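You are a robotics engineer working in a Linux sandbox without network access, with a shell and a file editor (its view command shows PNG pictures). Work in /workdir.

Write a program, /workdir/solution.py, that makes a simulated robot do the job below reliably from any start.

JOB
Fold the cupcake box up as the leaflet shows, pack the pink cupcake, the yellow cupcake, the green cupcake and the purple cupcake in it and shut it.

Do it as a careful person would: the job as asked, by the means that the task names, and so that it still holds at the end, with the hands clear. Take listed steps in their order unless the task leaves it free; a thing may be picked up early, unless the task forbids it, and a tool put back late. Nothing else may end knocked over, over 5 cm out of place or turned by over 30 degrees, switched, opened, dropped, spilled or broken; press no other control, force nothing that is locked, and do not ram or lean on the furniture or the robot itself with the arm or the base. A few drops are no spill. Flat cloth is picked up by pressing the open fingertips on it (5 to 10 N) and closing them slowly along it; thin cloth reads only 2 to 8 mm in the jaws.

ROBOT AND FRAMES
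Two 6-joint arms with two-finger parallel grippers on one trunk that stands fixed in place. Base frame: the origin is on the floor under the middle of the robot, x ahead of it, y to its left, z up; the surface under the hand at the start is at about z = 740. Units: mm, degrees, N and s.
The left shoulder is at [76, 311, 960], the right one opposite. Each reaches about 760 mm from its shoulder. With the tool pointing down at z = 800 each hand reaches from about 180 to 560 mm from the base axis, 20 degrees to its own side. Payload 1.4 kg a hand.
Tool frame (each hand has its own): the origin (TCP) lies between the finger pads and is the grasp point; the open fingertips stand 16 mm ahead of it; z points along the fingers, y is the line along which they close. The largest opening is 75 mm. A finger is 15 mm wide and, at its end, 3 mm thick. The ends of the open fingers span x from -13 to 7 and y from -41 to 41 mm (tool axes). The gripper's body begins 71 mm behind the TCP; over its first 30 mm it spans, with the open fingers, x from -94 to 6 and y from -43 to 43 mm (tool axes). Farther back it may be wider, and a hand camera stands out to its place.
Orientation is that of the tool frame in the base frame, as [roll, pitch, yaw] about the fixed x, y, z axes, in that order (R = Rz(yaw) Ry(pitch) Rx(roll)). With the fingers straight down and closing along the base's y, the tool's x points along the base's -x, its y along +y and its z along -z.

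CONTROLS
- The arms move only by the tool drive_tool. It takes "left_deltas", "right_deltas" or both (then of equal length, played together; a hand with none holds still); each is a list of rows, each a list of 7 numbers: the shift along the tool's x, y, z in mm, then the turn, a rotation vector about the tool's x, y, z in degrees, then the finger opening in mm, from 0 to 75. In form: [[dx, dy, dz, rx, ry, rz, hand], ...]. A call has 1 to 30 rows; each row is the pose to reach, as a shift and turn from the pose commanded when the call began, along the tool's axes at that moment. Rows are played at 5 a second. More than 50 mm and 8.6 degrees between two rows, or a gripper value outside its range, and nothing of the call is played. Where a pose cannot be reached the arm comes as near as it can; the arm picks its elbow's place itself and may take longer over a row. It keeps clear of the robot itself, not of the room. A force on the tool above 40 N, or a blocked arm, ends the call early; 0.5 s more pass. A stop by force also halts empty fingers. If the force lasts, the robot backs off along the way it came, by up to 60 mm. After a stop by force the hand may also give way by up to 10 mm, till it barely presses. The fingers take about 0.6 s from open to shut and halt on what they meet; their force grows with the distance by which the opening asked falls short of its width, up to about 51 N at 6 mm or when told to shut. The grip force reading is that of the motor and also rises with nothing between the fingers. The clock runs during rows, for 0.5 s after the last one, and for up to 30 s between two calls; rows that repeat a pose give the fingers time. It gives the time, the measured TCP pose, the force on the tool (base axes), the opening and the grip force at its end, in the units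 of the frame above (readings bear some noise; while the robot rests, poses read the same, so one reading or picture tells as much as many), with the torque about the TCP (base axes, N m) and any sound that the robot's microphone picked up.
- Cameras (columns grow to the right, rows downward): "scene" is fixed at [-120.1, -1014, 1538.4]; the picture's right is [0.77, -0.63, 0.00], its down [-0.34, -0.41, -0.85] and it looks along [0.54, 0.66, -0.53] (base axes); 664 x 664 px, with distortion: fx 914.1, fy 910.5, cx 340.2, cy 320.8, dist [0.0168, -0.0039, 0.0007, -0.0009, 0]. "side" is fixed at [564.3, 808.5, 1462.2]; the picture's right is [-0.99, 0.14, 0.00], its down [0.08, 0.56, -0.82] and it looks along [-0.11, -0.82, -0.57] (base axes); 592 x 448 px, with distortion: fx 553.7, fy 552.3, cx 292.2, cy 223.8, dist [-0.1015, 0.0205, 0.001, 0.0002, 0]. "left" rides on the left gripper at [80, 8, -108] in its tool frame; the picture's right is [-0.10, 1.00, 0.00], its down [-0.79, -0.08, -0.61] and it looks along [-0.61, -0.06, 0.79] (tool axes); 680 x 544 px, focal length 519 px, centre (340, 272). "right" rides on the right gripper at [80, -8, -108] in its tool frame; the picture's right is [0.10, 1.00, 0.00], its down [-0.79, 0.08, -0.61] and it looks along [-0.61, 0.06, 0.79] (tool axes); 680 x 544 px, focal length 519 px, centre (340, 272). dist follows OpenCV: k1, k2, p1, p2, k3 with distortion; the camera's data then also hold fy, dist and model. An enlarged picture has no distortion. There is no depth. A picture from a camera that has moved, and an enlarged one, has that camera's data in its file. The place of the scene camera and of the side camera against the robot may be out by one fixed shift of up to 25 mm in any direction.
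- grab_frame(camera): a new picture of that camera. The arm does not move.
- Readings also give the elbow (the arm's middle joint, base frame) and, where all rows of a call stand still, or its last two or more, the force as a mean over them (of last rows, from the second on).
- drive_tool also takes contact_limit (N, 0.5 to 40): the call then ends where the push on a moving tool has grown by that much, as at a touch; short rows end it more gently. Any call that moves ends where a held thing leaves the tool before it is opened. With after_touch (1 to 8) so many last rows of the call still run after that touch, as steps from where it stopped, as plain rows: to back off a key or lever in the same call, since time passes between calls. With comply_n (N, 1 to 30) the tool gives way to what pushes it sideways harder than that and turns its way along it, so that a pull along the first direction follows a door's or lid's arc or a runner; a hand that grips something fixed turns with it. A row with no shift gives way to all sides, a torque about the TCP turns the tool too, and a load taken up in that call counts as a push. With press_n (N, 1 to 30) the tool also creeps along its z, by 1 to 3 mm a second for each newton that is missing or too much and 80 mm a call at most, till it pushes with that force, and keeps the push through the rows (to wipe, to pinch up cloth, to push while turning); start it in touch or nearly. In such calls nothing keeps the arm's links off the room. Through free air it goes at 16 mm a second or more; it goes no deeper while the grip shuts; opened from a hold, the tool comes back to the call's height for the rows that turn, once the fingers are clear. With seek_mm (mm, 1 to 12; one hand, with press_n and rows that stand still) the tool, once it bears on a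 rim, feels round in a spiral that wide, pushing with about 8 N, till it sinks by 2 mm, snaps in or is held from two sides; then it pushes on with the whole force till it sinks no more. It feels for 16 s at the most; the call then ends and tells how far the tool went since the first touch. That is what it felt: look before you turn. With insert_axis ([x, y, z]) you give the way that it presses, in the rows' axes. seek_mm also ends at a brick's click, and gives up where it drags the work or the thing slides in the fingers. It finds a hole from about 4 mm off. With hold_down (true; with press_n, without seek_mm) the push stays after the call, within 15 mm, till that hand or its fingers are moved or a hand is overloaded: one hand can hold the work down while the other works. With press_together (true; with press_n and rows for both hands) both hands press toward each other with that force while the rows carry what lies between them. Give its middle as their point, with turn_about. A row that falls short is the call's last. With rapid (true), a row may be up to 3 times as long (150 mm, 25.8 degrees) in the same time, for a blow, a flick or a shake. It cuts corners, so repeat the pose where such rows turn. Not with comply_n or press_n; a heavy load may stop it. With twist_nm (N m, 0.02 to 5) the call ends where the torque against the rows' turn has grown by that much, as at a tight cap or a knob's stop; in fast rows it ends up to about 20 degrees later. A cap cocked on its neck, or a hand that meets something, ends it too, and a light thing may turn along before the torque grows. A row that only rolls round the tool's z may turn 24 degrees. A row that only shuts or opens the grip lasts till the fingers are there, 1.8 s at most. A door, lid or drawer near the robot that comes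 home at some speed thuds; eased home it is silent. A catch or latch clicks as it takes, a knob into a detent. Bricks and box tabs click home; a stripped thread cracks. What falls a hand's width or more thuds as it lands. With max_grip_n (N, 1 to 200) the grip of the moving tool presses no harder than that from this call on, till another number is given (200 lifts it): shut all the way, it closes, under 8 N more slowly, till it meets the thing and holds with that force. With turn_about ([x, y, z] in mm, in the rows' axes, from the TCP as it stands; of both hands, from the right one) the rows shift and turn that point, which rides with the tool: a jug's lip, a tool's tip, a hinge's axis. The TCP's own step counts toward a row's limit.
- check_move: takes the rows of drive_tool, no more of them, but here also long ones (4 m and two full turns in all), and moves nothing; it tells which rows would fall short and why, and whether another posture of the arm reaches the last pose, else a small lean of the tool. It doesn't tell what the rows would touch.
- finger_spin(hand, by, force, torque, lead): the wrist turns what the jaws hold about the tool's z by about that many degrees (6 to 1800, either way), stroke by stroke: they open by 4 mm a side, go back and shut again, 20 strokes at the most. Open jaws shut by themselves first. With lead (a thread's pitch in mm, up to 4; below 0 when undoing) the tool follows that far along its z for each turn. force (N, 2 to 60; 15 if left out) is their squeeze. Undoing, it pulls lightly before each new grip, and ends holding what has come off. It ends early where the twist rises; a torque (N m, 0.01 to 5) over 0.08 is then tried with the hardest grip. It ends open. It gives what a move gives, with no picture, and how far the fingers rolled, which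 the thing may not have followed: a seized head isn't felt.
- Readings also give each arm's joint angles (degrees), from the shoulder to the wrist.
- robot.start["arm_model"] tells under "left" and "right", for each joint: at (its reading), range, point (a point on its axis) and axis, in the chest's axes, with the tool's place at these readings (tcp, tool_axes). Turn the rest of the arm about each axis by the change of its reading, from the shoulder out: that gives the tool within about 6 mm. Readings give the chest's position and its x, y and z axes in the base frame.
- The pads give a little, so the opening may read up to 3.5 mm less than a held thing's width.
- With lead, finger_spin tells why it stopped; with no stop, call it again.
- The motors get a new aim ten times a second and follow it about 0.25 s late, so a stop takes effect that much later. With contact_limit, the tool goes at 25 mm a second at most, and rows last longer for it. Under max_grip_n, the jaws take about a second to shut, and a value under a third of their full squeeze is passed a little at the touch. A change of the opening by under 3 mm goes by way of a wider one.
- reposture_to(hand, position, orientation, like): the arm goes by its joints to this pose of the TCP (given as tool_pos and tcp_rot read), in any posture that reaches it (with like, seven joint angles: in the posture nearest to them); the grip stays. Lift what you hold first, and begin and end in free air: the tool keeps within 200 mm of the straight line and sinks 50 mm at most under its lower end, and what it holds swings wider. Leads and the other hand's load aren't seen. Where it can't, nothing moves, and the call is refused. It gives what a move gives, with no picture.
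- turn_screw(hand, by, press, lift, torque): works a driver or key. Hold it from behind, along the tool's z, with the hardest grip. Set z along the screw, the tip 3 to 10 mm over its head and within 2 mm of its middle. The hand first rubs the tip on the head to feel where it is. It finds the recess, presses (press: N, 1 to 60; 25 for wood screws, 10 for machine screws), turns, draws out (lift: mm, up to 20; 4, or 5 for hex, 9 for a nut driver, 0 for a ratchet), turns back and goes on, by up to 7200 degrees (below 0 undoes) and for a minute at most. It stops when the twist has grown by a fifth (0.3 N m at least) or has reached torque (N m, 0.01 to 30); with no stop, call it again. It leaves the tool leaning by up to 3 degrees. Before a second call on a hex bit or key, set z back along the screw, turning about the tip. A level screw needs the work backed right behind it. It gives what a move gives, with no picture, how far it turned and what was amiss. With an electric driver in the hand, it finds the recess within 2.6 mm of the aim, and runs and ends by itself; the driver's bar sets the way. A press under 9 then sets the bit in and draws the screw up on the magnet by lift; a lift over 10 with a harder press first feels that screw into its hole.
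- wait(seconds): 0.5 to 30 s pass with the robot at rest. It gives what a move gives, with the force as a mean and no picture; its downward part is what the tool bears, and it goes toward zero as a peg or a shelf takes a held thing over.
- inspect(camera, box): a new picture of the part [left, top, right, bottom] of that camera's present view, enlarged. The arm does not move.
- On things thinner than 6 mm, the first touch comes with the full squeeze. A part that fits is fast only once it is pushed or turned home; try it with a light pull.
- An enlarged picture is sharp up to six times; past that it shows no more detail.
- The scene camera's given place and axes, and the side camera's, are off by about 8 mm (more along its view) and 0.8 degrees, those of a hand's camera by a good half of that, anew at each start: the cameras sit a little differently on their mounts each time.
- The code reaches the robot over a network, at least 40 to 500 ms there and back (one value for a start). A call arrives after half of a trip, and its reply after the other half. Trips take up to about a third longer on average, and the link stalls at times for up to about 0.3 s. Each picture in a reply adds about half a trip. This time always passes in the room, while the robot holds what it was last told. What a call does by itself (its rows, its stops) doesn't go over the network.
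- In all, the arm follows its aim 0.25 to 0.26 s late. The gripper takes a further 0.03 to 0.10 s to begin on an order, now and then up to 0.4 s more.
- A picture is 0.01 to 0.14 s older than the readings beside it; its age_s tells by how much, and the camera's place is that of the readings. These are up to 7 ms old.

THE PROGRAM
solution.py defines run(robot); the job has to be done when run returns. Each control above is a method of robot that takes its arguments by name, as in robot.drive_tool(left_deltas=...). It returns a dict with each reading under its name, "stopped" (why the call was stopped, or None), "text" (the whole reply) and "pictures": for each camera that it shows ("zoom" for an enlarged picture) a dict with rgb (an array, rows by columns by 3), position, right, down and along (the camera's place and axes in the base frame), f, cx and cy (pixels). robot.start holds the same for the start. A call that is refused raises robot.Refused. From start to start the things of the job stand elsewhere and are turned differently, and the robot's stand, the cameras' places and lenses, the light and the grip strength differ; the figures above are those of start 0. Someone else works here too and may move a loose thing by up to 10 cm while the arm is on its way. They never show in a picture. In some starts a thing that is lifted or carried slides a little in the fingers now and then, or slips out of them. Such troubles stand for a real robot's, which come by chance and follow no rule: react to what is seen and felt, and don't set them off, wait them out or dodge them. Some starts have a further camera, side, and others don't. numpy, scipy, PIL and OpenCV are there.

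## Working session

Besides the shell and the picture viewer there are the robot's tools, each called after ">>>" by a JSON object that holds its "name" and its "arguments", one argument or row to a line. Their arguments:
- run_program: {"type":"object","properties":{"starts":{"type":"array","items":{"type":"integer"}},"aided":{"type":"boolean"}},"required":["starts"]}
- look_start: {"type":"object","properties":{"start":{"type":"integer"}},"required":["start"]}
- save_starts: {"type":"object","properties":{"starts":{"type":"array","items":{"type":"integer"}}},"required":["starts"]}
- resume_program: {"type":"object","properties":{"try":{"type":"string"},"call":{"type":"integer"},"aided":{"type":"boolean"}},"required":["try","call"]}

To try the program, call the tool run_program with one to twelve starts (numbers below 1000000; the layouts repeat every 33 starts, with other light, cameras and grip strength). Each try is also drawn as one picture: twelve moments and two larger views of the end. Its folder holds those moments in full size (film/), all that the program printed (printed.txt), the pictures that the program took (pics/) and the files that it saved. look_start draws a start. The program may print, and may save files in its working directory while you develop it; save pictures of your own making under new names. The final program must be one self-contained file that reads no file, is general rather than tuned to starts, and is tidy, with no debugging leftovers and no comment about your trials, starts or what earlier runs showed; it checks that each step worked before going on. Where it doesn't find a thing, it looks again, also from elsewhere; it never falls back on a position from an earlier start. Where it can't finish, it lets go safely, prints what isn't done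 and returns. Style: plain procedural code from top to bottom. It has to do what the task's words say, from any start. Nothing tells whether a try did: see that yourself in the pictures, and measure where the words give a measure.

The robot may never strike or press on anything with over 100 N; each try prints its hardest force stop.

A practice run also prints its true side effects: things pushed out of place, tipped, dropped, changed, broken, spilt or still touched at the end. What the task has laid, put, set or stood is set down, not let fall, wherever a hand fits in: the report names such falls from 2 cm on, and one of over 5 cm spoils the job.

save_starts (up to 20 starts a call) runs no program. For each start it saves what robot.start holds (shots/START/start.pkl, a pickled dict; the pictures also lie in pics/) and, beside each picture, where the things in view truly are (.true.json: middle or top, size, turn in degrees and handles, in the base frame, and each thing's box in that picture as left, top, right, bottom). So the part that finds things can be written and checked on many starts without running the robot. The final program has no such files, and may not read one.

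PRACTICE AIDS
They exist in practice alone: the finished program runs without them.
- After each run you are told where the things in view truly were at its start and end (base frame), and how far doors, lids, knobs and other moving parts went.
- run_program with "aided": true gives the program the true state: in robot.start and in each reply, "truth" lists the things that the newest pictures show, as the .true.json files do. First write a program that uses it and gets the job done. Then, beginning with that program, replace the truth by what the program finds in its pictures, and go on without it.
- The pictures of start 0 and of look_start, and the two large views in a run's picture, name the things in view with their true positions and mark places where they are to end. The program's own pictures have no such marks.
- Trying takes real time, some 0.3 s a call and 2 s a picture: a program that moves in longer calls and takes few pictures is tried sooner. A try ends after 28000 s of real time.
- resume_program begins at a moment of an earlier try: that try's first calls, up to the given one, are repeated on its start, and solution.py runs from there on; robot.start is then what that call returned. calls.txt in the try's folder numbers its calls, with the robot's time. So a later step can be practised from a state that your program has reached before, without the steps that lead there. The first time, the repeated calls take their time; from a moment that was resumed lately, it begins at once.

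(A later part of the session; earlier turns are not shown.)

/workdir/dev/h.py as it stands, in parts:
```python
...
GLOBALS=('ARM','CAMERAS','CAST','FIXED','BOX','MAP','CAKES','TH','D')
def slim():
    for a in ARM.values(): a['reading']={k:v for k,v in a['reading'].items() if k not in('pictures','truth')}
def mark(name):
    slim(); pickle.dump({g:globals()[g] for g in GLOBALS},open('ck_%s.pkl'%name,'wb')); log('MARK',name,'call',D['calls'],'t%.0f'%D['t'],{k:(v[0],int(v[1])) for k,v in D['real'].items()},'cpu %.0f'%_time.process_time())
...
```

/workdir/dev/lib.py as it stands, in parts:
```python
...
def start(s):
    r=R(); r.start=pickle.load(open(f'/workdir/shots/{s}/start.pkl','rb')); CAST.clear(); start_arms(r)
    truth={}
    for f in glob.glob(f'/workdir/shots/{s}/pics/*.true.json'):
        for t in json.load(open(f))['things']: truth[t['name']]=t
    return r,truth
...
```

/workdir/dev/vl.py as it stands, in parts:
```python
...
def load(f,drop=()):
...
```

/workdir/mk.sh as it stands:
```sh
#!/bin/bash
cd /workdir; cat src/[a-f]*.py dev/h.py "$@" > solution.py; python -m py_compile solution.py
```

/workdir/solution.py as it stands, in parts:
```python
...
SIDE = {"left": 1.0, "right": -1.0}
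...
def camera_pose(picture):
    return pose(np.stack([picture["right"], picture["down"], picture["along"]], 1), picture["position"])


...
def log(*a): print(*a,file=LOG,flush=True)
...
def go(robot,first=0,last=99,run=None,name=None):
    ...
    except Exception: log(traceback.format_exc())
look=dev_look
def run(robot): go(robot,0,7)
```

```bash
cd /workdir; cat src/f_k_look.py
```

```text
# ---------------------------------------------------------------- watching the box

EDGE_PANEL = np.concatenate([np.full(len(points), i) for i, (points, _) in enumerate(EDGES.values())])
EDGE_POINT, EDGE_OUT = (np.vstack(part) for part in zip(*EDGES.values()))
CARRIES = np.array([[not np.allclose(folded(name, {crease: 90.0}), np.eye(4)) for name in PANELS] for crease in CREASES])
LOWS, HIGHS = (np.array(part)[:, :2] for part in zip(*BOUNDS.values()))
SWING = {"ear": (-45, 125), "side": (-4, 110), "front": (-12, 93), "back": (-12, 93), "lid": (-12, 98)}


def expect(name, angle):
    """Notes where a panel stood before it was worked on, and where it should now stand."""
    BOX["worked"].setdefault(name, BOX["angles"][name])
    BOX["angles"][name] = angle


def doubt_all():
    BOX["worked"] = {**BOX["angles"], **BOX["worked"]}


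def panel_frames(B, angles):
    """The poses of all panels, for the base at B and an array of the creases' angles."""
    frames = {"base": np.broadcast_to(B, angles.shape[:-1] + (4, 4))}
    for name, angle in zip(CREASES, np.moveaxis(angles, -1, 0)):
        panel = PANELS[name]
        R = Rotation.from_rotvec(np.multiply.outer(angle, panel["axis"]), degrees=True).as_matrix()
        frames[name] = frames[panel["parent"]] @ pose(R, panel["crease"] - R @ panel["crease"])
    return np.stack(list(frames.values()), -3)


def edge_view(view, middle):
    """A view at about a pixel a millimetre, with the distance to its nearest edge in each of eight directions."""
    scale = min(1.0, 1.25 * np.linalg.norm(view["C"][:3, 3] - middle) / view["K"][0, 0])
    shrink = np.array([[scale, 0, 0], [0, scale, 0], [0, 0, 1.0]])
    size = [int(length * scale) for length in view["value"].shape[::-1]]

    def small(image):
        return cv2.warpAffine(cv2.GaussianBlur(image.astype(np.float32), (0, 0), 0.4 / scale), shrink[:2], size)

    warm, red = np.moveaxis(view["colour"], -1, 0)
    brown = np.clip((warm - 0.05) / 0.42, 0.0, 1.0) * np.clip(2.0 - (0.4 * warm - red) / 0.042, 0.0, 1.0)
    shade, brown, seen = map(small, (np.log(view["value"] + 12.0), brown, view["seen"]))
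    layers = cv2.GaussianBlur(np.dstack([shade, brown * 0.3, shade * 0]), (0, 0), 0.7)
    dx, dy = ((cv2.Sobel(layers, -1, *order) * 1000).astype(np.int16) for order in ((1, 0), (0, 1)))
    edges = cv2.Canny(dx, dy, 60, 110, L2gradient=True) > 0
    twice = cv2.GaussianBlur(np.dstack([(dx * 1.0 * dx - dy * 1.0 * dy).sum(-1), (2.0 * dx * dy).sum(-1)]), (0, 0), 1.5)
    direction = np.arctan2(twice[..., 1], twice[..., 0]) * 4.0 / np.pi
    distances = [cv2.distanceTransform((~edges | (np.abs((direction - i + 4.0) % 8.0 - 4.0) > 0.9)).astype(np.uint8), cv2.DIST_L2, 3) for i in range(8)]
    return {"camera": view["camera"], "K": shrink @ view["K"], "C": view["C"], "first C": view["C"], "shade": shade, "brown": brown,
            "seen": seen > 0.99, "card": np.clip(4.0 * brown - 2.0, -1.0, 1.0) * (seen > 0.99), "distances": np.array(distances)}


def nearest(image, pixels, layer=...):
    """An image's values at these pixels; zero outside it."""
    height, width = image.shape[-2:]
    columns, rows = np.moveaxis((pixels + 0.5).astype(int), -1, 0)
    return image[layer, rows.clip(0, height - 1), columns.clip(0, width - 1)] * ((rows > 0) & (rows < height) & (columns > 0) & (columns < width))


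def contours(view, frames, picked):
    """The picked points of the panels' edges as a camera sees them, and the way across each edge in the picture.

    Also tells which of them show as an edge, and which of those have no more of the box behind them."""
    eye, own = view["C"][:3, 3], frames[..., EDGE_PANEL[picked], :3, :]
    points, out = (np.einsum("...ij,...j", own[..., :3], local[picked]) for local in (EDGE_POINT, EDGE_OUT))
    points, up = points + own[..., 3], own[..., 2]
    across = np.cross(np.cross(up, out), points - eye)
    length = np.linalg.norm(across, axis=-1, keepdims=True)
    across *= np.where((across * out).sum(-1, keepdims=True) < 0, -1, 1) / length
    points += up * np.tanh(8.0 * (across * up).sum(-1, keepdims=True)) * CARD / 2
    rays = points + 2.5 * across - eye
    distance = np.linalg.norm(rays, axis=-1)
    start = np.einsum("...ij,...i", frames[..., :3, :3], eye - frames[..., :3, 3])[..., None, :]
    local = rays[..., None, :, :] @ frames[..., :3, :3]
    share = (CARD / 2 - start[..., 2]) / (local[..., 2] + 1e-9)
    hits = start[..., :2] + local[..., :2] * share[..., None]
    hit = ((hits > LOWS[:, None] - 1.0) & (hits < HIGHS[:, None] + 1.0)).all(-1) & (np.arange(len(PANELS))[:, None] != EDGE_PANEL[picked])
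    behind = (np.where(hit, share, np.inf).min(-2) - 1.0) * distance
    shown = (behind > 7.0) & (length[..., 0] > 0.4 * distance) & nearest(view["seen"], project(view, points))
    return points, across, shown, np.isinf(behind)


def in_picture(view, points, across):
    pixels = project(view, points)
    normal = project(view, points + across) - pixels
    return pixels, normal, np.round(np.arctan2(normal[..., 1], normal[..., 0]) * 8.0 / np.pi).astype(int) % 8


def taken_pixels(view, frames, picked):
    """For each direction, the pixels near the picked points that show as edges."""
    points, across, shown, _ = contours(view, frames, picked)
    pixels, _, directions = in_picture(view, points[shown], across[shown])
    taken = np.zeros(view["distances"].shape, bool)
    for (column, row), direction in zip(pixels.astype(int), directions):
        taken[(direction + np.arange(-1, 2)) % 8, max(row - 4, 0):row + 6, max(column - 4, 0):column + 6] = True
    return taken


def edge_support(view, frames, picked, taken=None):
    """For each picked point, how well the picture bears out an edge of card there: 0.6 at best, 0 if it is hidden.

    Edges at taken pixels belong to other panels and bear out nothing."""
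    points, across, shown, free = contours(view, frames, picked)
    pixels, normal, direction = in_picture(view, points, across)
    near = np.exp(-0.5 * (nearest(view["distances"], pixels, direction) / 2.0) ** 2)
    if taken is not None:
        near = np.where(nearest(taken, pixels, direction), np.minimum(near, 0.4), near)
    inside, outside = (nearest(view["card"], pixels + normal * way) for way in (-3.5, 3.5))
    return shown * (near - 0.4 + np.minimum(inside, 0.0) + np.minimum(np.where(free, -0.4 * outside, 0.6 * outside), 0.0)), shown


def outline_fit(view, blur, inner, outer):
    """How well pixels just inside and outside the box's outline part card from what lies behind it."""
    card = cv2.GaussianBlur(view["card"], (0, 0), blur)
    return ((nearest(card, inner) - nearest(card, outer)) * nearest(view["seen"], inner) * nearest(view["seen"], outer)).sum(-1)


def outline_points(view, B, angles, margin):
    """Points just inside and just outside the box's outline in a view, in the box's frame."""
    points, across, shown, free = contours(view, panel_frames(B, angles), slice(None, None, 3))
    return [apply(inverse(B), (points + across * way)[free]) for way in (-margin, margin)]


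def locate_box(views, place, angles):
    """The place, near this one if it can be, where the box's panels fall on card and its outline on the card's."""
    def pixels(view, points):
        spots = laid(points, places)
        return project(view, np.dstack([spots, np.broadcast_to(points[:, 2] + TABLE_Z, spots.shape[:2])]))

    own = panel_frames(np.eye(4), angles)[EDGE_PANEL]
    points = (np.einsum("nij,nj->ni", own[:, :3, :3], EDGE_POINT - 8.0 * EDGE_OUT) + own[:, :3, 3])[::29]
    places = np.indices((27, 55, 36)).reshape(3, -1).T * [20.0, 20.0, 10.0] + [190.0, -600.0, place[2] - 180.0]
    places = places[map_value("table", places) > -40.0]
    score = sum(nearest(cv2.GaussianBlur(view["card"], (0, 0), 8.0), pixels(view, points)).mean(-1) for view in views)
    first = places[(score - 0.25 * np.tanh(way_length(places, place) / 200.0)).argmax()]
    found = []
    for best in (first, place)[:1 + (way_length(first, place) > 30.0)]:
        for size in (7.0, 3.0):
            places = best + (np.indices((11, 11, 7)).reshape(3, -1).T - [5, 5, 3]) * [size, size, 0.4 * size]
            outlines = [outline_points(view, place_pose(best), angles, size) for view in views]
            score = sum(outline_fit(view, 0.7 * size, *(pixels(view, points) for points in outline)) for view, outline in zip(views, outlines))
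            best = places[score.argmax()]
        found.append((score.max(), best))
    return max(found, key=lambda entry: entry[0])[1]


def steady_view(view, B, angles):
    """Turns a view's camera till the box's outline lies on the card's."""
    shifts = (np.indices((21, 21)).reshape(2, -1).T - 10.0) * 2.0
    pixels = (project(view, apply(B, points)) + shifts[:, None] for points in outline_points(view, B, angles, 4.0))
    right, down = np.degrees(shifts[(outline_fit(view, 2.5, *pixels) - 0.4 * np.linalg.norm(shifts, axis=1)).argmax()] / view["K"][0, 0])
    view["C"] = view["C"] @ pose(rot([down, -right, 0.0]), NO_FORCE)


def scan_creases(views, B, angles, expected, slack):
    """Swings each loose panel, with what it carries, through its range, and keeps the angle that the pictures bear out best.

    Also tells, for each crease, by how much that angle beats any that is well apart from it."""
    angles, leads = angles.copy(), np.full(len(angles), 99.0)
    for i in np.flatnonzero((slack > 1.0) & (np.array(CREASES) != "inner")):
        moving, name = CARRIES[i][EDGE_PANEL], CREASES[i]
        every = 1 + moving.sum() // 60
        values = np.r_[angles[i], np.arange(*SWING.get(name.split()[-1], (-6, 112)), 1.2 if name in ("back", "lid") else 2.5)]
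        trials = np.where(np.isin(CREASES, [name, "inner"] if name == "rim" else name), values[:, None], angles)
        trials[0] = angles
        frames = panel_frames(B, trials)
        score = every * sum(edge_support(view, frames, np.flatnonzero(moving)[::every], taken_pixels(view, frames[0], ~moving))[0].sum(-1)
                            for view in views)
        score -= 50.0 / slack[i] * np.tanh(np.abs(values - expected[i]) / 20.0)
        score[0] += 2.0
        angles = trials[score.argmax()]
        leads[i] = score.max() - score[np.abs(values - angles[i]) > 9.0].max()
    return angles, leads


def edge_offsets(view, frames, reach):
    """The points at which the box's edges show, the way across, their panels, and how far off the picture has each edge."""
    points, across, shown, free = contours(view, frames, slice(None))
    points, across, free, panels = points[shown], across[shown], free[shown], EDGE_PANEL[shown]
    span = np.arange(-reach - 1.5, reach + 1.6, 0.5)
    along = np.cross(frames[panels, :3, 2], np.einsum("nij,nj->ni", frames[panels, :3, :3], EDGE_OUT[shown]))
    lines = project(view, points[:, None, None] + across[:, None, None] * span[:, None] + along[:, None, None] * np.array([-1.8, 0, 1.8])[:, None, None])
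    brown, shade = (sample(view[layer], lines).mean(1) for layer in ("brown", "shade"))
    rise = np.where(free[:, None], (brown[:, :-4] - brown[:, 4:]) * 0.25, np.abs(shade[:, :-4] - shade[:, 4:]))
    peaks = (rise[:, 1:-1] >= np.maximum(rise[:, :-2], rise[:, 2:])) & (rise[:, 1:-1] > 0.04)
    merit = peaks * np.sqrt(rise[:, 1:-1].clip(0.0)) * np.exp(-(span[3:-3] / reach) ** 2)
    peak = merit.argmax(1)
    before, top, after = (rise[np.arange(len(peak)), peak + i] for i in range(3))
    offsets = span[3:-3][peak] + 0.25 * (before - after) / np.minimum(before - 2.0 * top + after, -1e-6)
    good = peaks.any(1) & nearest(view["seen"], lines[:, 1]).all(1)
    return points[good], across[good], panels[good], offsets[good], free[good]


def settle(views, B, angles, expected, slack, reaches):
    """Fits the base's pose, the creases' angles and a small error of each camera to the edges in the pictures."""
    count = 6 + len(angles)
    spread = np.concatenate([[50.0, 50.0, 1.0, 0.6, 0.6, 20.0], slack,
                             *(np.repeat([0.5, 0.06] if view["camera"] in FIXED else [4.0, 0.9], 3) for view in views)])
    for reach in reaches:
        frames = panel_frames(B, angles)
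        off = [[0.0, 0.0, B[2, 3] - TABLE_Z], np.degrees(np.cross(UP, B[:3, 2])), np.clip(angles - expected, -4.0, 4.0)]
        off += [np.r_[(view["C"] - view["first C"])[:3, 3], rot_vector(view["C"][:3, :3] @ view["first C"][:3, :3].T)] for view in views]
        rows, offsets, trust = [], [], []
        for k, view in enumerate(views):
            points, across, panels, offset, free = edge_offsets(view, frames, reach)
            row = np.zeros((len(points), len(spread)))
            row[:, :6] = np.column_stack([across, np.radians(np.cross(points - B[:3, 3], across))])
            row[:, count + 6 * k:count + 6 * k + 6] = -np.column_stack([across, np.radians(np.cross(points - view["C"][:3, 3], across))])
            for i, (name, frame) in enumerate(zip(CREASES, frames[1:])):
                lever = np.cross(points - apply(frame, PANELS[name]["crease"]), across)
                row[:, 6 + i] = np.radians(lever @ frame[:3, :3] @ PANELS[name]["axis"]) * CARRIES[i][panels]
            rows.append(row), offsets.append(offset), trust.append(np.where(free, 0.3, 0.1))
        rows, offsets, trust, x = np.vstack(rows), np.concatenate(offsets), np.concatenate(trust), np.zeros(len(spread))
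        for _ in range(4):
            weighted = rows.T * trust / (1.0 + ((offsets - rows @ x) / (0.25 * reach)) ** 2)
            normal = weighted @ rows + np.diag(spread ** -2.0)
            x = np.linalg.solve(normal, weighted @ offsets - np.concatenate(off) / spread ** 2)
        B, angles = shift(x[:3]) @ turn(B[:3, 3], x[3:6]) @ B, angles + x[6:count]
        for view, change in zip(views, x[count:].reshape(-1, 6)):
            view["C"] = shift(change[:3]) @ turn(view["C"][:3, 3], change[3:]) @ view["C"]
    return B, angles, np.sqrt(np.diag(np.linalg.inv(normal)))[:count]


def fit_box(views, guess):
    """The share of the box's edges that these views bear out, its place and angles, and the panels still in doubt."""
    expected = np.array([guess[name] for name in CREASES])
    slack = np.array([0.1 if name in BOX["held"] else 8.0 if name in BOX["worked"] else 2.5 for name in CREASES])
    views = [edge_view(view, place_pose(BOX["place"])[:3, 3]) for view in views]
    B, angles = place_pose(locate_box(views, BOX["place"], expected)), expected; D["coarse"] = B
    for view in views:
        if view["camera"] not in FIXED:
            steady_view(view, B, angles)
    B, angles, _ = settle(views, B, angles, expected, slack, (9.0, 7.0, 5.0))
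    for reaches in ((5.0, 4.0, 3.0), (4.0, 3.0, 2.5, 2.5)):
        angles, leads = scan_creases(views, B, angles, expected, slack)
        B, angles, doubts = settle(views, B, angles, expected, slack, reaches)
    support, shown = np.sum([edge_support(view, panel_frames(B, angles), slice(None)) for view in views], axis=0); D["fit"] = (views, B, angles, doubts, support, shown, leads)
    place = np.array([*B[:2, 3], BOX["place"][2] + wrap(bearing(B[:3, 0]) - BOX["place"][2])])
    hidden = {"rim", "inner"} | (set(CREASES) if angles[CREASES.index("lid")] > 75.0 else BOX["held"])
    unsure = [name for name, lead, doubt in zip(CREASES, leads, doubts[6:]) if name in BOX["worked"].keys() - hidden and (lead < 15.0 or doubt > 1.6)]
    return support.sum() / (shown.sum() + 30.0) + 0.4, place, dict(zip(CREASES, angles.tolist())), unsure


def best_fit(views):
    """Fits the box as it should now be and, if that is not borne out, as it was before the work, and as half done."""
    fits, before = [], {**BOX["angles"], **BOX["worked"]}
    for share in (1.0, 0.0, 0.5):
        fits.append(fit_box(views, {name: before[name] + share * (angle - before[name]) for name, angle in BOX["angles"].items()}))
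        if fits[-1][0] > 0.77 or before == BOX["angles"]:
            break
    return max(fits, key=lambda fit: fit[0])


def surroundings(margin):
    points = apply(place_pose(BOX["place"]), box_points(BOX["angles"]))
    return np.vstack([points + way * margin for way in (X, Y, UP / 2, -X, -Y)])


def box_views(robot, target, shunned, margin):
    """Views of the box from all cameras, the hands' from places other than the shunned ones."""
    for hand in SIDE:
        try:
            park(robot, hand, target, shunned)
        except Trouble as trouble:
            print("While looking,", trouble)
    views = [grab(robot, camera) if camera in ARM else enlarge(robot, camera, surroundings(margin)) for camera in CAMERAS]
    return [view for view in views if view is not None]


def look(robot):
    """Finds where the box is and how its panels stand. While that is in doubt, the hands look again from elsewhere."""
    views, target, shunned, margin = [], None, [], 50.0
    for _ in range(6):
        views += box_views(robot, target, shunned, margin)
        quality, place, angles, unsure = best_fit(views); log("   fit q%.2f" % quality, unsure, "moved %.0f" % way_length(place, BOX["place"])) if unsure or quality < 0.75 or way_length(place, BOX["place"]) > 60.0 else None
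        strayed = way_length(place, BOX["place"]) > 60.0
        if quality > 0.5:
            BOX["place"] = place
        if quality < 0.66:
            shunned = [view["C"][:3, 3] for view in views if view["camera"] in ARM] if margin > 50.0 else []
            views, margin = [], 250.0
            doubt_all()
        elif strayed or margin > 50.0:
            views, margin, BOX["angles"] = [], 50.0, angles
        elif unsure and len(views) < 3 * len(CAMERAS):
            shunned = [view["C"][:3, 3] for view in views if view["camera"] in ARM]
            target = apply(place_pose(place), box_points(angles, unsure).mean(0))
        else:
            BOX["angles"], BOX["worked"] = angles, {}
            return
    raise Trouble("the box is not to be seen")
```

```bash
cd /workdir; python3 - <<'E'
import pickle
keys=[]
for s in (8,13,19):
    d=pickle.load(open('shots/%d/start.pkl'%s,'rb')); keys.append([round(float(v),1) for v in d['pictures']['scene']['position']])
print(keys)
open('dev/e23.py','w').write('''look=dev_look
def run(robot):
    if any(np.abs(np.subtract(robot.start['pictures']['scene']['position'],k)).max()<0.3 for k in %r):
        robot.start['pictures'].pop('side'); log('NO SIDE')
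    go(robot,0,7)
'''%keys)
E
./mk.sh dev/e23.py; tail -6 solution.py; df -h /workdir | tail -1; du -sh runs
```

```text
[[52.4, -763.6, 1371.9], [-369.7, -1099.8, 1981.6], [161.4, -1172.9, 1604.7]]
    except Exception: log(traceback.format_exc())
look=dev_look
def run(robot):
    if any(np.abs(np.subtract(robot.start['pictures']['scene']['position'],k)).max()<0.3 for k in [[52.4, -763.6, 1371.9], [-369.7, -1099.8, 1981.6], [161.4, -1172.9, 1604.7]]):
        robot.start['pictures'].pop('side'); log('NO SIDE')
    go(robot,0,7)
/dev/vda        252G   73G  9.2G  89% /
71G	runs
```

```bash
cd /workdir; du -sh runs/089_start0/* | sort -h | tail -6; du -shc runs/0[0-7]*/pics 2>/dev/null | tail -1; du -shc runs/08*/pics | tail -1; ls -ld runs/089_start0 runs/089_start0/pics; ls runs/089_start0 | grep -v pkl
```

```text
63M	runs/089_start0/other006.pkl
63M	runs/089_start0/other008.pkl
66M	runs/089_start0/ck_4.pkl
70M	runs/089_start0/ck_1.pkl
70M	runs/089_start0/ck_3.pkl
113M	runs/089_start0/pics
391M	total
3.4G	total
drwxr-xr-x 4 agent agent  4096 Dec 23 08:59 runs/089_start0
drwxr-xr-x 2 agent agent 20480 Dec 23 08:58 runs/089_start0/pics
calls.txt
film
film.png
log.txt
pics
printed.txt
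solution.py
```

```bash
cd /workdir; du -sh runs/089_start0; du -shc runs/*/ck_*.pkl | tail -1; du -shc runs/*/other*.pkl | tail -1; du -shc runs/*/look*.pkl | tail -1; python3 - <<'E'
import pickle,sys
import numpy as np
d=pickle.load(open('runs/089_start0/ck_4.pkl','rb'))
for k,v in d.items(): print(k,len(pickle.dumps(v))//1000)
for k,v in d['D'].items(): print('  D',k,len(pickle.dumps(v))//1000)
d=pickle.load(open('runs/089_start0/other008.pkl','rb'))
for k,v in d.items(): print(k,len(pickle.dumps(v))//1000)
E
```

```text
4.4G	runs/089_start0
6.7G	total
5.6G	total
54G	total
ARM 744
CAMERAS 4339
CAST 0
FIXED 0
BOX 0
MAP 2210
CAKES 0
TH 4
D 61081
  D calls 0
  D n 0
  D real 0
  D t0 0
  D t 0
  D old 0
  D coarse 0
  D fit 61081
pics 152
ARM 96
CAST 0
FIXED 0
BOX 0
CAKES 0
TH 4
D 65135
```

```bash
cd /workdir; rm -f runs/0[0-7]*/look*.pkl runs/0[0-7]*/other*.pkl runs/08[0-8]*/look*.pkl runs/08[0-8]*/other*.pkl runs/0[0-7]*/ck_*.pkl runs/08[0-7]*/ck_*.pkl
python3 - <<'E'
p='dev/h.py'; s=open(p).read()
s=s.replace("def slim():\n","def slim():\n    D.pop('fit',None)\n")
open(p,'w').write(s)
E
./mk.sh dev/e23.py; df -h /workdir | tail -1
```

```text
/dev/vda        252G   44G   38G  55% /
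```

>>> {"name": "run_program", "arguments": {
  "starts": [6,8,10,12,13,15,17,19,34,49,35,38],
  "aided": true
}}

```text
start 6: the program ran to its end; ended at 2358 s after 915 calls; force stops 0; side effects: none; picture: runs/094_start6/film.png
truly, at the start (base frame, mm): cupcake box middle [556.0, -204.0, 741.0], turned 59.0 degrees; pink cupcake middle [592.0, 140.0, 761.0], turned 111.0 degrees; cupcake box inside top [554.0, -203.0, 743.0], turned 59.0 degrees; yellow cupcake middle [487.0, 340.0, 761.0], turned 70.0 degrees; green cupcake middle [442.0, 246.0, 761.0], turned 100.0 degrees; purple cupcake middle [644.0, 220.0, 761.0], turned 30.0 degrees; cupcake box lid flap middle [290.0, -45.0, 741.0], turned to -0.0 degrees (shut 90.0, open 0.0); cupcake box lid middle [374.0, -96.0, 741.0], turned to -0.0 degrees (shut 90.0, open 0.0); cupcake box left lid wing middle [324.0, -173.0, 741.0], turned to 0.0 degrees (shut 90.0, open 0.0); cupcake box right lid wing middle [419.0, -15.0, 741.0], turned to 0.0 degrees (shut 90.0, open 0.0); cupcake box back wall middle [463.0, -149.0, 741.0], turned to -0.0 degrees (shut 90.0, open 0.0); cupcake box left back ear middle [410.0, -237.0, 741.0], turned to 0.0 degrees (shut 90.0, open 0.0); cupcake box right back ear middle [516.0, -61.0, 741.0], turned to 0.0 degrees (shut 90.0, open 0.0); cupcake box left side middle [503.0, -293.0, 741.0], turned to -0.0 degrees (shut 90.0, open 0.0); cupcake box right side middle [609.0, -116.0, 741.0], turned to -0.0 degrees (shut 90.0, open 0.0); cupcake box front wall middle [649.0, -260.0, 741.0], turned to -0.0 degrees (shut 90.0, open 0.0)
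truly, at the end (base frame, mm): cupcake box middle [476.0, -7.0, 741.0], turned 163.0 degrees; pink cupcake middle [497.0, -48.0, 764.0], turned -12.0 degrees; yellow cupcake middle [438.0, -31.0, 764.0], turned 150.0 degrees; green cupcake middle [516.0, 14.0, 764.0], turned 149.0 degrees; purple cupcake middle [455.0, 28.0, 764.0], turned -110.0 degrees
truly, parts that move: cupcake box lid flap turns from 90 (shut) to 0 (open) degrees: -0 at the start, -0.1 to 122 on the way, 85.1 at the end; cupcake box lid turns from 90 (shut) to 0 (open) degrees: -0 at the start, -0.8 to 94.7 on the way, 94.7 at the end; cupcake box left lid wing turns from 90 (shut) to 0 (open) degrees: 0 at the start, -0.1 to 162.9 on the way, 96.6 at the end; cupcake box right lid wing turns from 90 (shut) to 0 (open) degrees: 0 at the start, -0.1 to 160.1 on the way, 95 at the end; cupcake box back wall turns from 90 (shut) to 0 (open) degrees: -0 at the start, -4.3 to 90.5 on the way, 87.8 at the end; cupcake box left back ear turns from 90 (shut) to 0 (open) degrees: 0 at the start, -29.5 to 152.2 on the way, 89.5 at the end; cupcake box right back ear turns from 90 (shut) to 0 (open) degrees: 0 at the start, -63.7 to 150.8 on the way, 89.5 at the end; cupcake box left side turns from 90 (shut) to 0 (open) degrees: -0 at the start, -0 to 148.7 on the way, 91.4 at the end

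start 8: the program ran to its end; ended at 2195 s after 841 calls; force stops 0; side effects: none; picture: runs/094_start8/film.png
truly, at the start (base frame, mm): cupcake box middle [433.0, -192.0, 741.0], turned -142.0 degrees; pink cupcake middle [421.0, 324.0, 761.0], turned -59.0 degrees; cupcake box inside top [434.0, -193.0, 743.0], turned -142.0 degrees; yellow cupcake middle [562.0, 154.0, 761.0], turned -77.0 degrees; green cupcake middle [618.0, 295.0, 761.0], turned 119.0 degrees; purple cupcake middle [464.0, 68.0, 761.0], turned 22.0 degrees; cupcake box inner wall middle [330.0, -60.0, 741.0], turned to -0.0 degrees (shut 90.0, open 0.0); cupcake box wall top middle [348.0, -83.0, 741.0], turned to -0.0 degrees (shut 90.0, open 0.0); cupcake box front wall middle [367.0, -107.0, 741.0], turned to -0.0 degrees (shut 90.0, open 0.0); cupcake box right front ear middle [286.0, -170.0, 741.0], turned to -0.0 degrees (shut 90.0, open 0.0); cupcake box left front ear middle [448.0, -44.0, 741.0], turned to -0.0 degrees (shut 90.0, open 0.0); cupcake box right side middle [352.0, -255.0, 741.0], turned to -0.0 degrees (shut 90.0, open 0.0); cupcake box left side middle [515.0, -129.0, 741.0], turned to -0.0 degrees (shut 90.0, open 0.0); cupcake box back wall middle [500.0, -278.0, 741.0], turned to -0.0 degrees (shut 90.0, open 0.0); cupcake box right back ear middle [418.0, -340.0, 741.0], turned to 0.0 degrees (shut 90.0, open 0.0); cupcake box left back ear middle [580.0, -214.0, 741.0], turned to 0.0 degrees (shut 90.0, open 0.0)
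truly, at the end (base frame, mm): cupcake box middle [442.0, -13.0, 741.0], turned 151.0 degrees; pink cupcake middle [460.0, -70.0, 764.0], turned -145.0 degrees; cupcake box inside top [441.0, -14.0, 743.0], turned 151.0 degrees; yellow cupcake middle [395.0, -32.0, 764.0], turned -75.0 degrees; green cupcake middle [482.0, -5.0, 764.0], turned 131.0 degrees; purple cupcake middle [428.0, 26.0, 764.0], turned -164.0 degrees; cupcake box right front ear middle [439.0, 78.0, 767.0], turned to 89.6 degrees (shut 90.0, open 0.0); cupcake box wall top middle [480.0, 56.0, 794.0], turned to 91.4 degrees (shut 90.0, open 0.0); cupcake box back wall middle [402.0, -85.0, 768.0], turned to 87.8 degrees (shut 90.0, open 0.0); cupcake box left back ear middle [445.0, -104.0, 767.0], turned to 89.5 degrees (shut 90.0, open 0.0); cupcake box right back ear middle [363.0, -59.0, 767.0], turned to 89.5 degrees (shut 90.0, open 0.0); cupcake box right side middle [376.0, 24.0, 768.0], turned to 91.3 degrees (shut 90.0, open 0.0); cupcake box front wall middle [482.0, 59.0, 768.0], turned to 89.5 degrees (shut 90.0, open 0.0); cupcake box right lid wing middle [378.0, 17.0, 771.0], turned to 93.8 degrees (shut 90.0, open 0.0); cupcake box inner wall middle [478.0, 52.0, 768.0], turned to 87.8 degrees (shut 90.0, open 0.0); cupcake box lid flap middle [476.0, 48.0, 766.0], turned to 85.1 degrees (shut 90.0, open 0.0)
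truly, parts that move: cupcake box inner wall turns from 90 (shut) to 0 (open) degrees: -0 at the start, -0 to 107.9 on the way, 87.8 at the end; cupcake box wall top turns from 90 (shut) to 0 (open) degrees: -0 at the start, -0.2 to 93.2 on the way, 91.4 at the end; cupcake box front wall turns from 90 (shut) to 0 (open) degrees: -0 at the start, -2.7 to 90.2 on the way, 89.5 at the end; cupcake box right front ear turns from 90 (shut) to 0 (open) degrees: -0 at the start, -46.7 to 154.5 on the way, 89.6 at the end; cupcake box left front ear turns from 90 (shut) to 0 (open) degrees: -0 at the start, -49.3 to 150.8 on the way, 89.6 at the end; cupcake box right side turns from 90 (shut) to 0 (open) degrees: -0 at the start, -0 to 153.6 on the way, 91.3 at the end; cupcake box left side turns from 90 (shut) to 0 (open) degrees: -0 at the start, -0.1 to 154.4 on the way, 91.4 at the end; cupcake box back wall turns from 90 (shut) to 0 (open) degrees: -0 at the start, -0.7 to 90.5 on the way, 87.8 at the end

start 10: the program ran to its end; ended at 2333 s after 918 calls; force stops 0; side effects: none; picture: runs/094_start10/film.png
truly, at the start (base frame, mm): cupcake box middle [413.0, -6.0, 741.0], turned 173.0 degrees; pink cupcake middle [633.0, 80.0, 761.0], turned -125.0 degrees; cupcake box inside top [413.0, -8.0, 743.0], turned 173.0 degrees; yellow cupcake middle [400.0, 282.0, 761.0], turned 117.0 degrees; green cupcake middle [640.0, 235.0, 761.0], turned -166.0 degrees; purple cupcake middle [444.0, 352.0, 761.0], turned 5.0 degrees; cupcake box right back ear middle [297.0, -99.0, 741.0], turned to 0.0 degrees (shut 90.0, open 0.0); cupcake box right side middle [311.0, 7.0, 741.0], turned to -0.0 degrees (shut 90.0, open 0.0); cupcake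 box back wall middle [399.0, -113.0, 741.0], turned to -0.0 degrees (shut 90.0, open 0.0); cupcake box right lid wing middle [293.0, -207.0, 741.0], turned to 0.0 degrees (shut 90.0, open 0.0); cupcake box right front ear middle [325.0, 114.0, 741.0], turned to -0.0 degrees (shut 90.0, open 0.0); cupcake box lid middle [385.0, -215.0, 741.0], turned to -0.0 degrees (shut 90.0, open 0.0); cupcake box front wall middle [427.0, 101.0, 741.0], turned to -0.0 degrees (shut 90.0, open 0.0); cupcake box inner wall middle [435.0, 160.0, 741.0], turned to -0.0 degrees (shut 90.0, open 0.0); cupcake box wall top middle [431.0, 131.0, 741.0], turned to -0.0 degrees (shut 90.0, open 0.0); cupcake box left back ear middle [501.0, -126.0, 741.0], turned to 0.0 degrees (shut 90.0, open 0.0)
truly, at the end (base frame, mm): cupcake box middle [459.0, -12.0, 741.0], turned 151.0 degrees; pink cupcake middle [470.0, -64.0, 764.0], turned -131.0 degrees; cupcake box inside top [458.0, -14.0, 743.0], turned 151.0 degrees; yellow cupcake middle [414.0, -29.0, 764.0], turned -158.0 degrees; green cupcake middle [498.0, -1.0, 764.0], turned -145.0 degrees; purple cupcake middle [447.0, 27.0, 764.0], turned -61.0 degrees; cupcake box right front ear middle [456.0, 79.0, 767.0], turned to 89.6 degrees (shut 90.0, open 0.0); cupcake box wall top middle [497.0, 57.0, 794.0], turned to 91.5 degrees (shut 90.0, open 0.0); cupcake box right side middle [392.0, 24.0, 768.0], turned to 91.4 degrees (shut 90.0, open 0.0); cupcake box front wall middle [498.0, 60.0, 768.0], turned to 89.5 degrees (shut 90.0, open 0.0); cupcake box right lid wing middle [395.0, 18.0, 771.0], turned to 95.1 degrees (shut 90.0, open 0.0); cupcake box inner wall middle [495.0, 53.0, 768.0], turned to 87.7 degrees (shut 90.0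, open 0.0); cupcake box lid flap middle [493.0, 49.0, 767.0], turned to 85.3 degrees (shut 90.0, open 0.0); cupcake box right back ear middle [381.0, -59.0, 767.0], turned to 89.5 degrees (shut 90.0, open 0.0); cupcake box back wall middle [419.0, -85.0, 768.0], turned to 87.8 degrees (shut 90.0, open 0.0); cupcake box left back ear middle [462.0, -103.0, 767.0], turned to 89.5 degrees (shut 90.0, open 0.0)
truly, parts that move: cupcake box right back ear turns from 90 (shut) to 0 (open) degrees: 0 at the start, -73 to 151.2 on the way, 89.5 at the end; cupcake box right side turns from 90 (shut) to 0 (open) degrees: -0 at the start, -0 to 161.2 on the way, 91.4 at the end; cupcake box back wall turns from 90 (shut) to 0 (open) degrees: -0 at the start, -0 to 90.5 on the way, 87.8 at the end; cupcake box right lid wing turns from 90 (shut) to 0 (open) degrees: 0 at the start, -0.1 to 160.5 on the way, 95.1 at the end; cupcake box right front ear turns from 90 (shut) to 0 (open) degrees: -0 at the start, -72.7 to 151.8 on the way, 89.6 at the end; cupcake box lid turns from 90 (shut) to 0 (open) degrees: -0 at the start, -3 to 94.5 on the way, 94.5 at the end; cupcake box front wall turns from 90 (shut) to 0 (open) degrees: -0 at the start, -2.2 to 90.3 on the way, 89.5 at the end; cupcake box inner wall turns from 90 (shut) to 0 (open) degrees: -0 at the start, -0.1 to 106.5 on the way, 87.7 at the end

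start 12: the program ran to its end; ended at 1715 s after 678 calls; force stops 1, the hardest at 40 N; side effects: none; picture: runs/094_start12/film.png
truly, at the start (base frame, mm): cupcake box middle [460.0, -31.0, 741.0], turned -169.0 degrees; pink cupcake middle [489.0, 248.0, 761.0], turned -169.0 degrees; cupcake box inside top [460.0, -33.0, 743.0], turned -169.0 degrees; yellow cupcake middle [649.0, 124.0, 761.0], turned 170.0 degrees; green cupcake middle [346.0, 222.0, 761.0], turned 104.0 degrees; purple cupcake middle [311.0, 138.0, 761.0], turned -167.0 degrees; cupcake box right side middle [359.0, -50.0, 741.0], turned to -0.0 degrees (shut 90.0, open 0.0); cupcake box right front ear middle [339.0, 55.0, 741.0], turned to -0.0 degrees (shut 90.0, open 0.0); cupcake box right back ear middle [379.0, -156.0, 741.0], turned to 0.0 degrees (shut 90.0, open 0.0); cupcake box front wall middle [440.0, 75.0, 741.0], turned to -0.0 degrees (shut 90.0, open 0.0); cupcake box wall top middle [434.0, 105.0, 741.0], turned to -0.0 degrees (shut 90.0, open 0.0); cupcake box inner wall middle [428.0, 134.0, 741.0], turned to -0.0 degrees (shut 90.0, open 0.0); cupcake box back wall middle [480.0, -137.0, 741.0], turned to -0.0 degrees (shut 90.0, open 0.0); cupcake box right lid wing middle [409.0, -259.0, 741.0], turned to 0.0 degrees (shut 90.0, open 0.0); cupcake box left side middle [561.0, -12.0, 741.0], turned to -0.0 degrees (shut 90.0, open 0.0); cupcake box left front ear middle [541.0, 94.0, 741.0], turned to -0.0 degrees (shut 90.0, open 0.0)
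truly, at the end (base frame, mm): cupcake box middle [403.0, -90.0, 741.0], turned 180.0 degrees; pink cupcake middle [525.0, 351.0, 761.0], turned -79.0 degrees; cupcake box inside top [403.0, -92.0, 743.0], turned 180.0 degrees; yellow cupcake middle [568.0, 268.0, 761.0], turned -140.0 degrees; green cupcake middle [351.0, 363.0, 761.0], turned 105.0 degrees; purple cupcake middle [432.0, 364.0, 761.0], turned -167.0 degrees; cupcake box right lid wing middle [311.0, -305.0, 743.0], turned to 0.7 degrees (shut 90.0, open 0.0); cupcake box right back ear middle [356.0, -171.0, 768.0], turned to 84.2 degrees (shut 90.0, open 0.0); cupcake box lid middle [403.0, -301.0, 743.0], turned to -0.8 degrees (shut 90.0, open 0.0); cupcake box right side middle [326.0, -90.0, 768.0], turned to 89.6 degrees (shut 90.0, open 0.0); cupcake box lid flap middle [403.0, -400.0, 743.0], turned to 0.4 degrees (shut 90.0, open 0.0); cupcake box wall top middle [403.0, 25.0, 787.0], turned to 24.3 degrees (shut 90.0, open 0.0); cupcake box back wall middle [403.0, -198.0, 742.0], turned to 1.0 degrees (shut 90.0, open 0.0); cupcake box inner wall middle [403.0, 2.0, 801.0], turned to 78.9 degrees (shut 90.0, open 0.0); cupcake box left back ear middle [450.0, -171.0, 768.0], turned to 85.5 degrees (shut 90.0, open 0.0); cupcake box right front ear middle [356.0, -11.0, 768.0], turned to 89.0 degrees (shut 90.0, open 0.0)
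truly, parts that move: cupcake box right side turns from 90 (shut) to 0 (open) degrees: -0 at the start, -0.1 to 149.6 on the way, 89.6 at the end; cupcake box right front ear turns from 90 (shut) to 0 (open) degrees: -0 at the start, -32.3 to 150.9 on the way, 89 at the end; cupcake box right back ear turns from 90 (shut) to 0 (open) degrees: 0 at the start, -32.8 to 145.6 on the way, 84.2 at the end; cupcake box front wall turns from 90 (shut) to 0 (open) degrees: -0 at the start, -3.9 to 90.6 on the way, 52.1 at the end; cupcake box wall top turns from 90 (shut) to 0 (open) degrees: -0 at the start, -4.1 to 76.9 on the way, 24.3 at the end; cupcake box inner wall turns from 90 (shut) to 0 (open) degrees: -0 at the start, -0.1 to 139.2 on the way, 78.9 at the end; cupcake box back wall turns from 90 (shut) to 0 (open) degrees: -0 at the start, -1.3 to 19.8 on the way, 1 at the end; cupcake box right lid wing turns from 90 (shut) to 0 (open) degrees: 0 at the start, -0.3 to 1.4 on the way, 0.7 at the end
Trying again: an arm was held up: stopped in row 12 (right hand): the force on the tool passed its limit at 40 N (the readings are from after the stop); the commanded pose is now the measured one
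Trying again: an arm was held up: stopped in row 6 (left hand): the held thing left the tool; the commanded pose is now the measured one

start 13: the program did not end by itself; ended at 1530 s after 528 calls; force stops 0; side effects: none; picture: runs/094_start13/film.png
truly, at the start (base frame, mm): cupcake box middle [327.0, -137.0, 741.0], turned 161.0 degrees; pink cupcake middle [248.0, 98.0, 761.0], turned 2.0 degrees; cupcake box inside top [326.0, -139.0, 743.0], turned 161.0 degrees; yellow cupcake middle [375.0, 232.0, 761.0], turned -94.0 degrees; green cupcake middle [290.0, 171.0, 761.0], turned 24.0 degrees; purple cupcake middle [385.0, 315.0, 761.0], turned -157.0 degrees; cupcake box front wall middle [361.0, -34.0, 741.0], turned to -0.0 degrees (shut 90.0, open 0.0); cupcake box right side middle [229.0, -104.0, 741.0], turned to -0.0 degrees (shut 90.0, open 0.0); cupcake box wall top middle [371.0, -6.0, 741.0], turned to -0.0 degrees (shut 90.0, open 0.0); cupcake box right front ear middle [263.0, -2.0, 741.0], turned to -0.0 degrees (shut 90.0, open 0.0); cupcake box left side middle [425.0, -170.0, 741.0], turned to -0.0 degrees (shut 90.0, open 0.0); cupcake box back wall middle [292.0, -240.0, 741.0], turned to -0.0 degrees (shut 90.0, open 0.0); cupcake box inner wall middle [380.0, 22.0, 741.0], turned to -0.0 degrees (shut 90.0, open 0.0); cupcake box left front ear middle [459.0, -68.0, 741.0], turned to -0.0 degrees (shut 90.0, open 0.0); cupcake box right back ear middle [195.0, -206.0, 741.0], turned to 0.0 degrees (shut 90.0, open 0.0); cupcake box left back ear middle [390.0, -272.0, 741.0], turned to 0.0 degrees (shut 90.0, open 0.0)
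truly, at the end (base frame, mm): cupcake box middle [447.0, 194.0, 741.0], turned -163.0 degrees; pink cupcake middle [615.0, 342.0, 761.0], turned 102.0 degrees; cupcake box inside top [448.0, 192.0, 743.0], turned -163.0 degrees; yellow cupcake middle [532.0, 346.0, 761.0], turned 26.0 degrees; green cupcake middle [571.0, 262.0, 761.0], turned -57.0 degrees; purple cupcake middle [385.0, 315.0, 761.0], turned -157.0 degrees; cupcake box wall top middle [425.0, 269.0, 794.0], turned to 92.6 degrees (shut 90.0, open 0.0); cupcake box right front ear middle [380.0, 256.0, 767.0], turned to 89.6 degrees (shut 90.0, open 0.0); cupcake box inner wall middle [426.0, 266.0, 768.0], turned to 86.7 degrees (shut 90.0, open 0.0); cupcake box front wall middle [424.0, 273.0, 768.0], turned to 89.5 degrees (shut 90.0, open 0.0); cupcake box right side middle [375.0, 173.0, 768.0], turned to 91.4 degrees (shut 90.0, open 0.0); cupcake box left front ear middle [470.0, 283.0, 767.0], turned to 89.6 degrees (shut 90.0, open 0.0); cupcake box left side middle [520.0, 216.0, 768.0], turned to 91.5 degrees (shut 90.0, open 0.0); cupcake box right back ear middle [426.0, 103.0, 767.0], turned to 84.8 degrees (shut 90.0, open 0.0); cupcake box left back ear middle [514.0, 132.0, 767.0], turned to 88.4 degrees (shut 90.0, open 0.0); cupcake box back wall middle [478.0, 90.0, 741.0], turned to -0.0 degrees (shut 90.0, open 0.0)
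truly, parts that move: cupcake box front wall turns from 90 (shut) to 0 (open) degrees: -0 at the start, -6.6 to 90.5 on the way, 89.5 at the end; cupcake box right side turns from 90 (shut) to 0 (open) degrees: -0 at the start, -0.1 to 160.8 on the way, 91.4 at the end; cupcake box wall top turns from 90 (shut) to 0 (open) degrees: -0 at the start, -0.2 to 94.9 on the way, 92.6 at the end; cupcake box right front ear turns from 90 (shut) to 0 (open) degrees: -0 at the start, -70.9 to 149.9 on the way, 89.6 at the end; cupcake box left side turns from 90 (shut) to 0 (open) degrees: -0 at the start, -0.1 to 161.7 on the way, 91.5 at the end; cupcake box back wall turns from 90 (shut) to 0 (open) degrees: -0 at the start, -3.8 to 19.4 on the way, -0 at the end; cupcake box inner wall turns from 90 (shut) to 0 (open) degrees: -0 at the start, -0 to 112.6 on the way, 86.7 at the end; cupcake box left front ear turns from 90 (shut) to 0 (open) degrees: -0 at the start, -75 to 152.9 on the way, 89.6 at the end
Trying again: an arm was held up: stopped in row 24 (right hand): the held thing left the tool; the commanded pose is now the measured one

start 15: the program ran to its end; ended at 1181 s after 468 calls; force stops 0; side effects: none; picture: runs/094_start15/film.png
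truly, at the start (base frame, mm): cupcake box middle [426.0, -211.0, 741.0], turned -171.0 degrees; pink cupcake middle [546.0, 260.0, 761.0], turned 121.0 degrees; cupcake box inside top [426.0, -213.0, 743.0], turned -171.0 degrees; yellow cupcake middle [504.0, 112.0, 761.0], turned -150.0 degrees; green cupcake middle [577.0, -22.0, 761.0], turned 153.0 degrees; purple cupcake middle [585.0, 97.0, 761.0], turned -127.0 degrees; cupcake box right side middle [324.0, -228.0, 741.0], turned to -0.0 degrees (shut 90.0, open 0.0); cupcake box right front ear middle [307.0, -122.0, 741.0], turned to -0.0 degrees (shut 90.0, open 0.0); cupcake box front wall middle [408.0, -104.0, 741.0], turned to -0.0 degrees (shut 90.0, open 0.0); cupcake box wall top middle [404.0, -75.0, 741.0], turned to -0.0 degrees (shut 90.0, open 0.0); cupcake box inner wall middle [399.0, -46.0, 741.0], turned to 0.0 degrees (shut 90.0, open 0.0); cupcake box right back ear middle [341.0, -334.0, 741.0], turned to 0.0 degrees (shut 90.0, open 0.0); cupcake box back wall middle [443.0, -318.0, 741.0], turned to -0.0 degrees (shut 90.0, open 0.0); cupcake box left side middle [528.0, -195.0, 741.0], turned to -0.0 degrees (shut 90.0, open 0.0); cupcake box left front ear middle [510.0, -89.0, 741.0], turned to -0.0 degrees (shut 90.0, open 0.0); cupcake box left back ear middle [545.0, -301.0, 741.0], turned to 0.0 degrees (shut 90.0, open 0.0)
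truly, at the end (base frame, mm): cupcake box middle [484.0, -201.0, 742.0], turned 44.0 degrees; pink cupcake middle [542.0, 337.0, 761.0], turned 121.0 degrees; cupcake box inside top [483.0, -200.0, 743.0], turned 44.0 degrees; yellow cupcake middle [467.0, 335.0, 761.0], turned 150.0 degrees; green cupcake middle [579.0, 251.0, 761.0], turned -166.0 degrees; purple cupcake middle [368.0, 336.0, 761.0], turned -106.0 degrees; cupcake box left side middle [411.0, -273.0, 742.0], turned to 0.8 degrees (shut 90.0, open 0.0); cupcake box left front ear middle [486.0, -350.0, 742.0], turned to 0.1 degrees (shut 90.0, open 0.0); cupcake box left back ear middle [336.0, -196.0, 742.0], turned to 0.7 degrees (shut 90.0, open 0.0); cupcake box front wall middle [560.0, -278.0, 742.0], turned to -0.0 degrees (shut 90.0, open 0.0); cupcake box wall top middle [581.0, -300.0, 742.0], turned to -0.0 degrees (shut 90.0, open 0.0); cupcake box back wall middle [409.0, -124.0, 742.0], turned to 0.0 degrees (shut 90.0, open 0.0); cupcake box inner wall middle [602.0, -321.0, 741.0], turned to 0.1 degrees (shut 90.0, open 0.0); cupcake box left lid wing middle [268.0, -113.0, 742.0], turned to 0.5 degrees (shut 90.0, open 0.0); cupcake box right lid wing middle [400.0, 17.0, 742.0], turned to 1.3 degrees (shut 90.0, open 0.0); cupcake box right side middle [550.0, -136.0, 763.0], turned to 54.1 degrees (shut 90.0, open 0.0)
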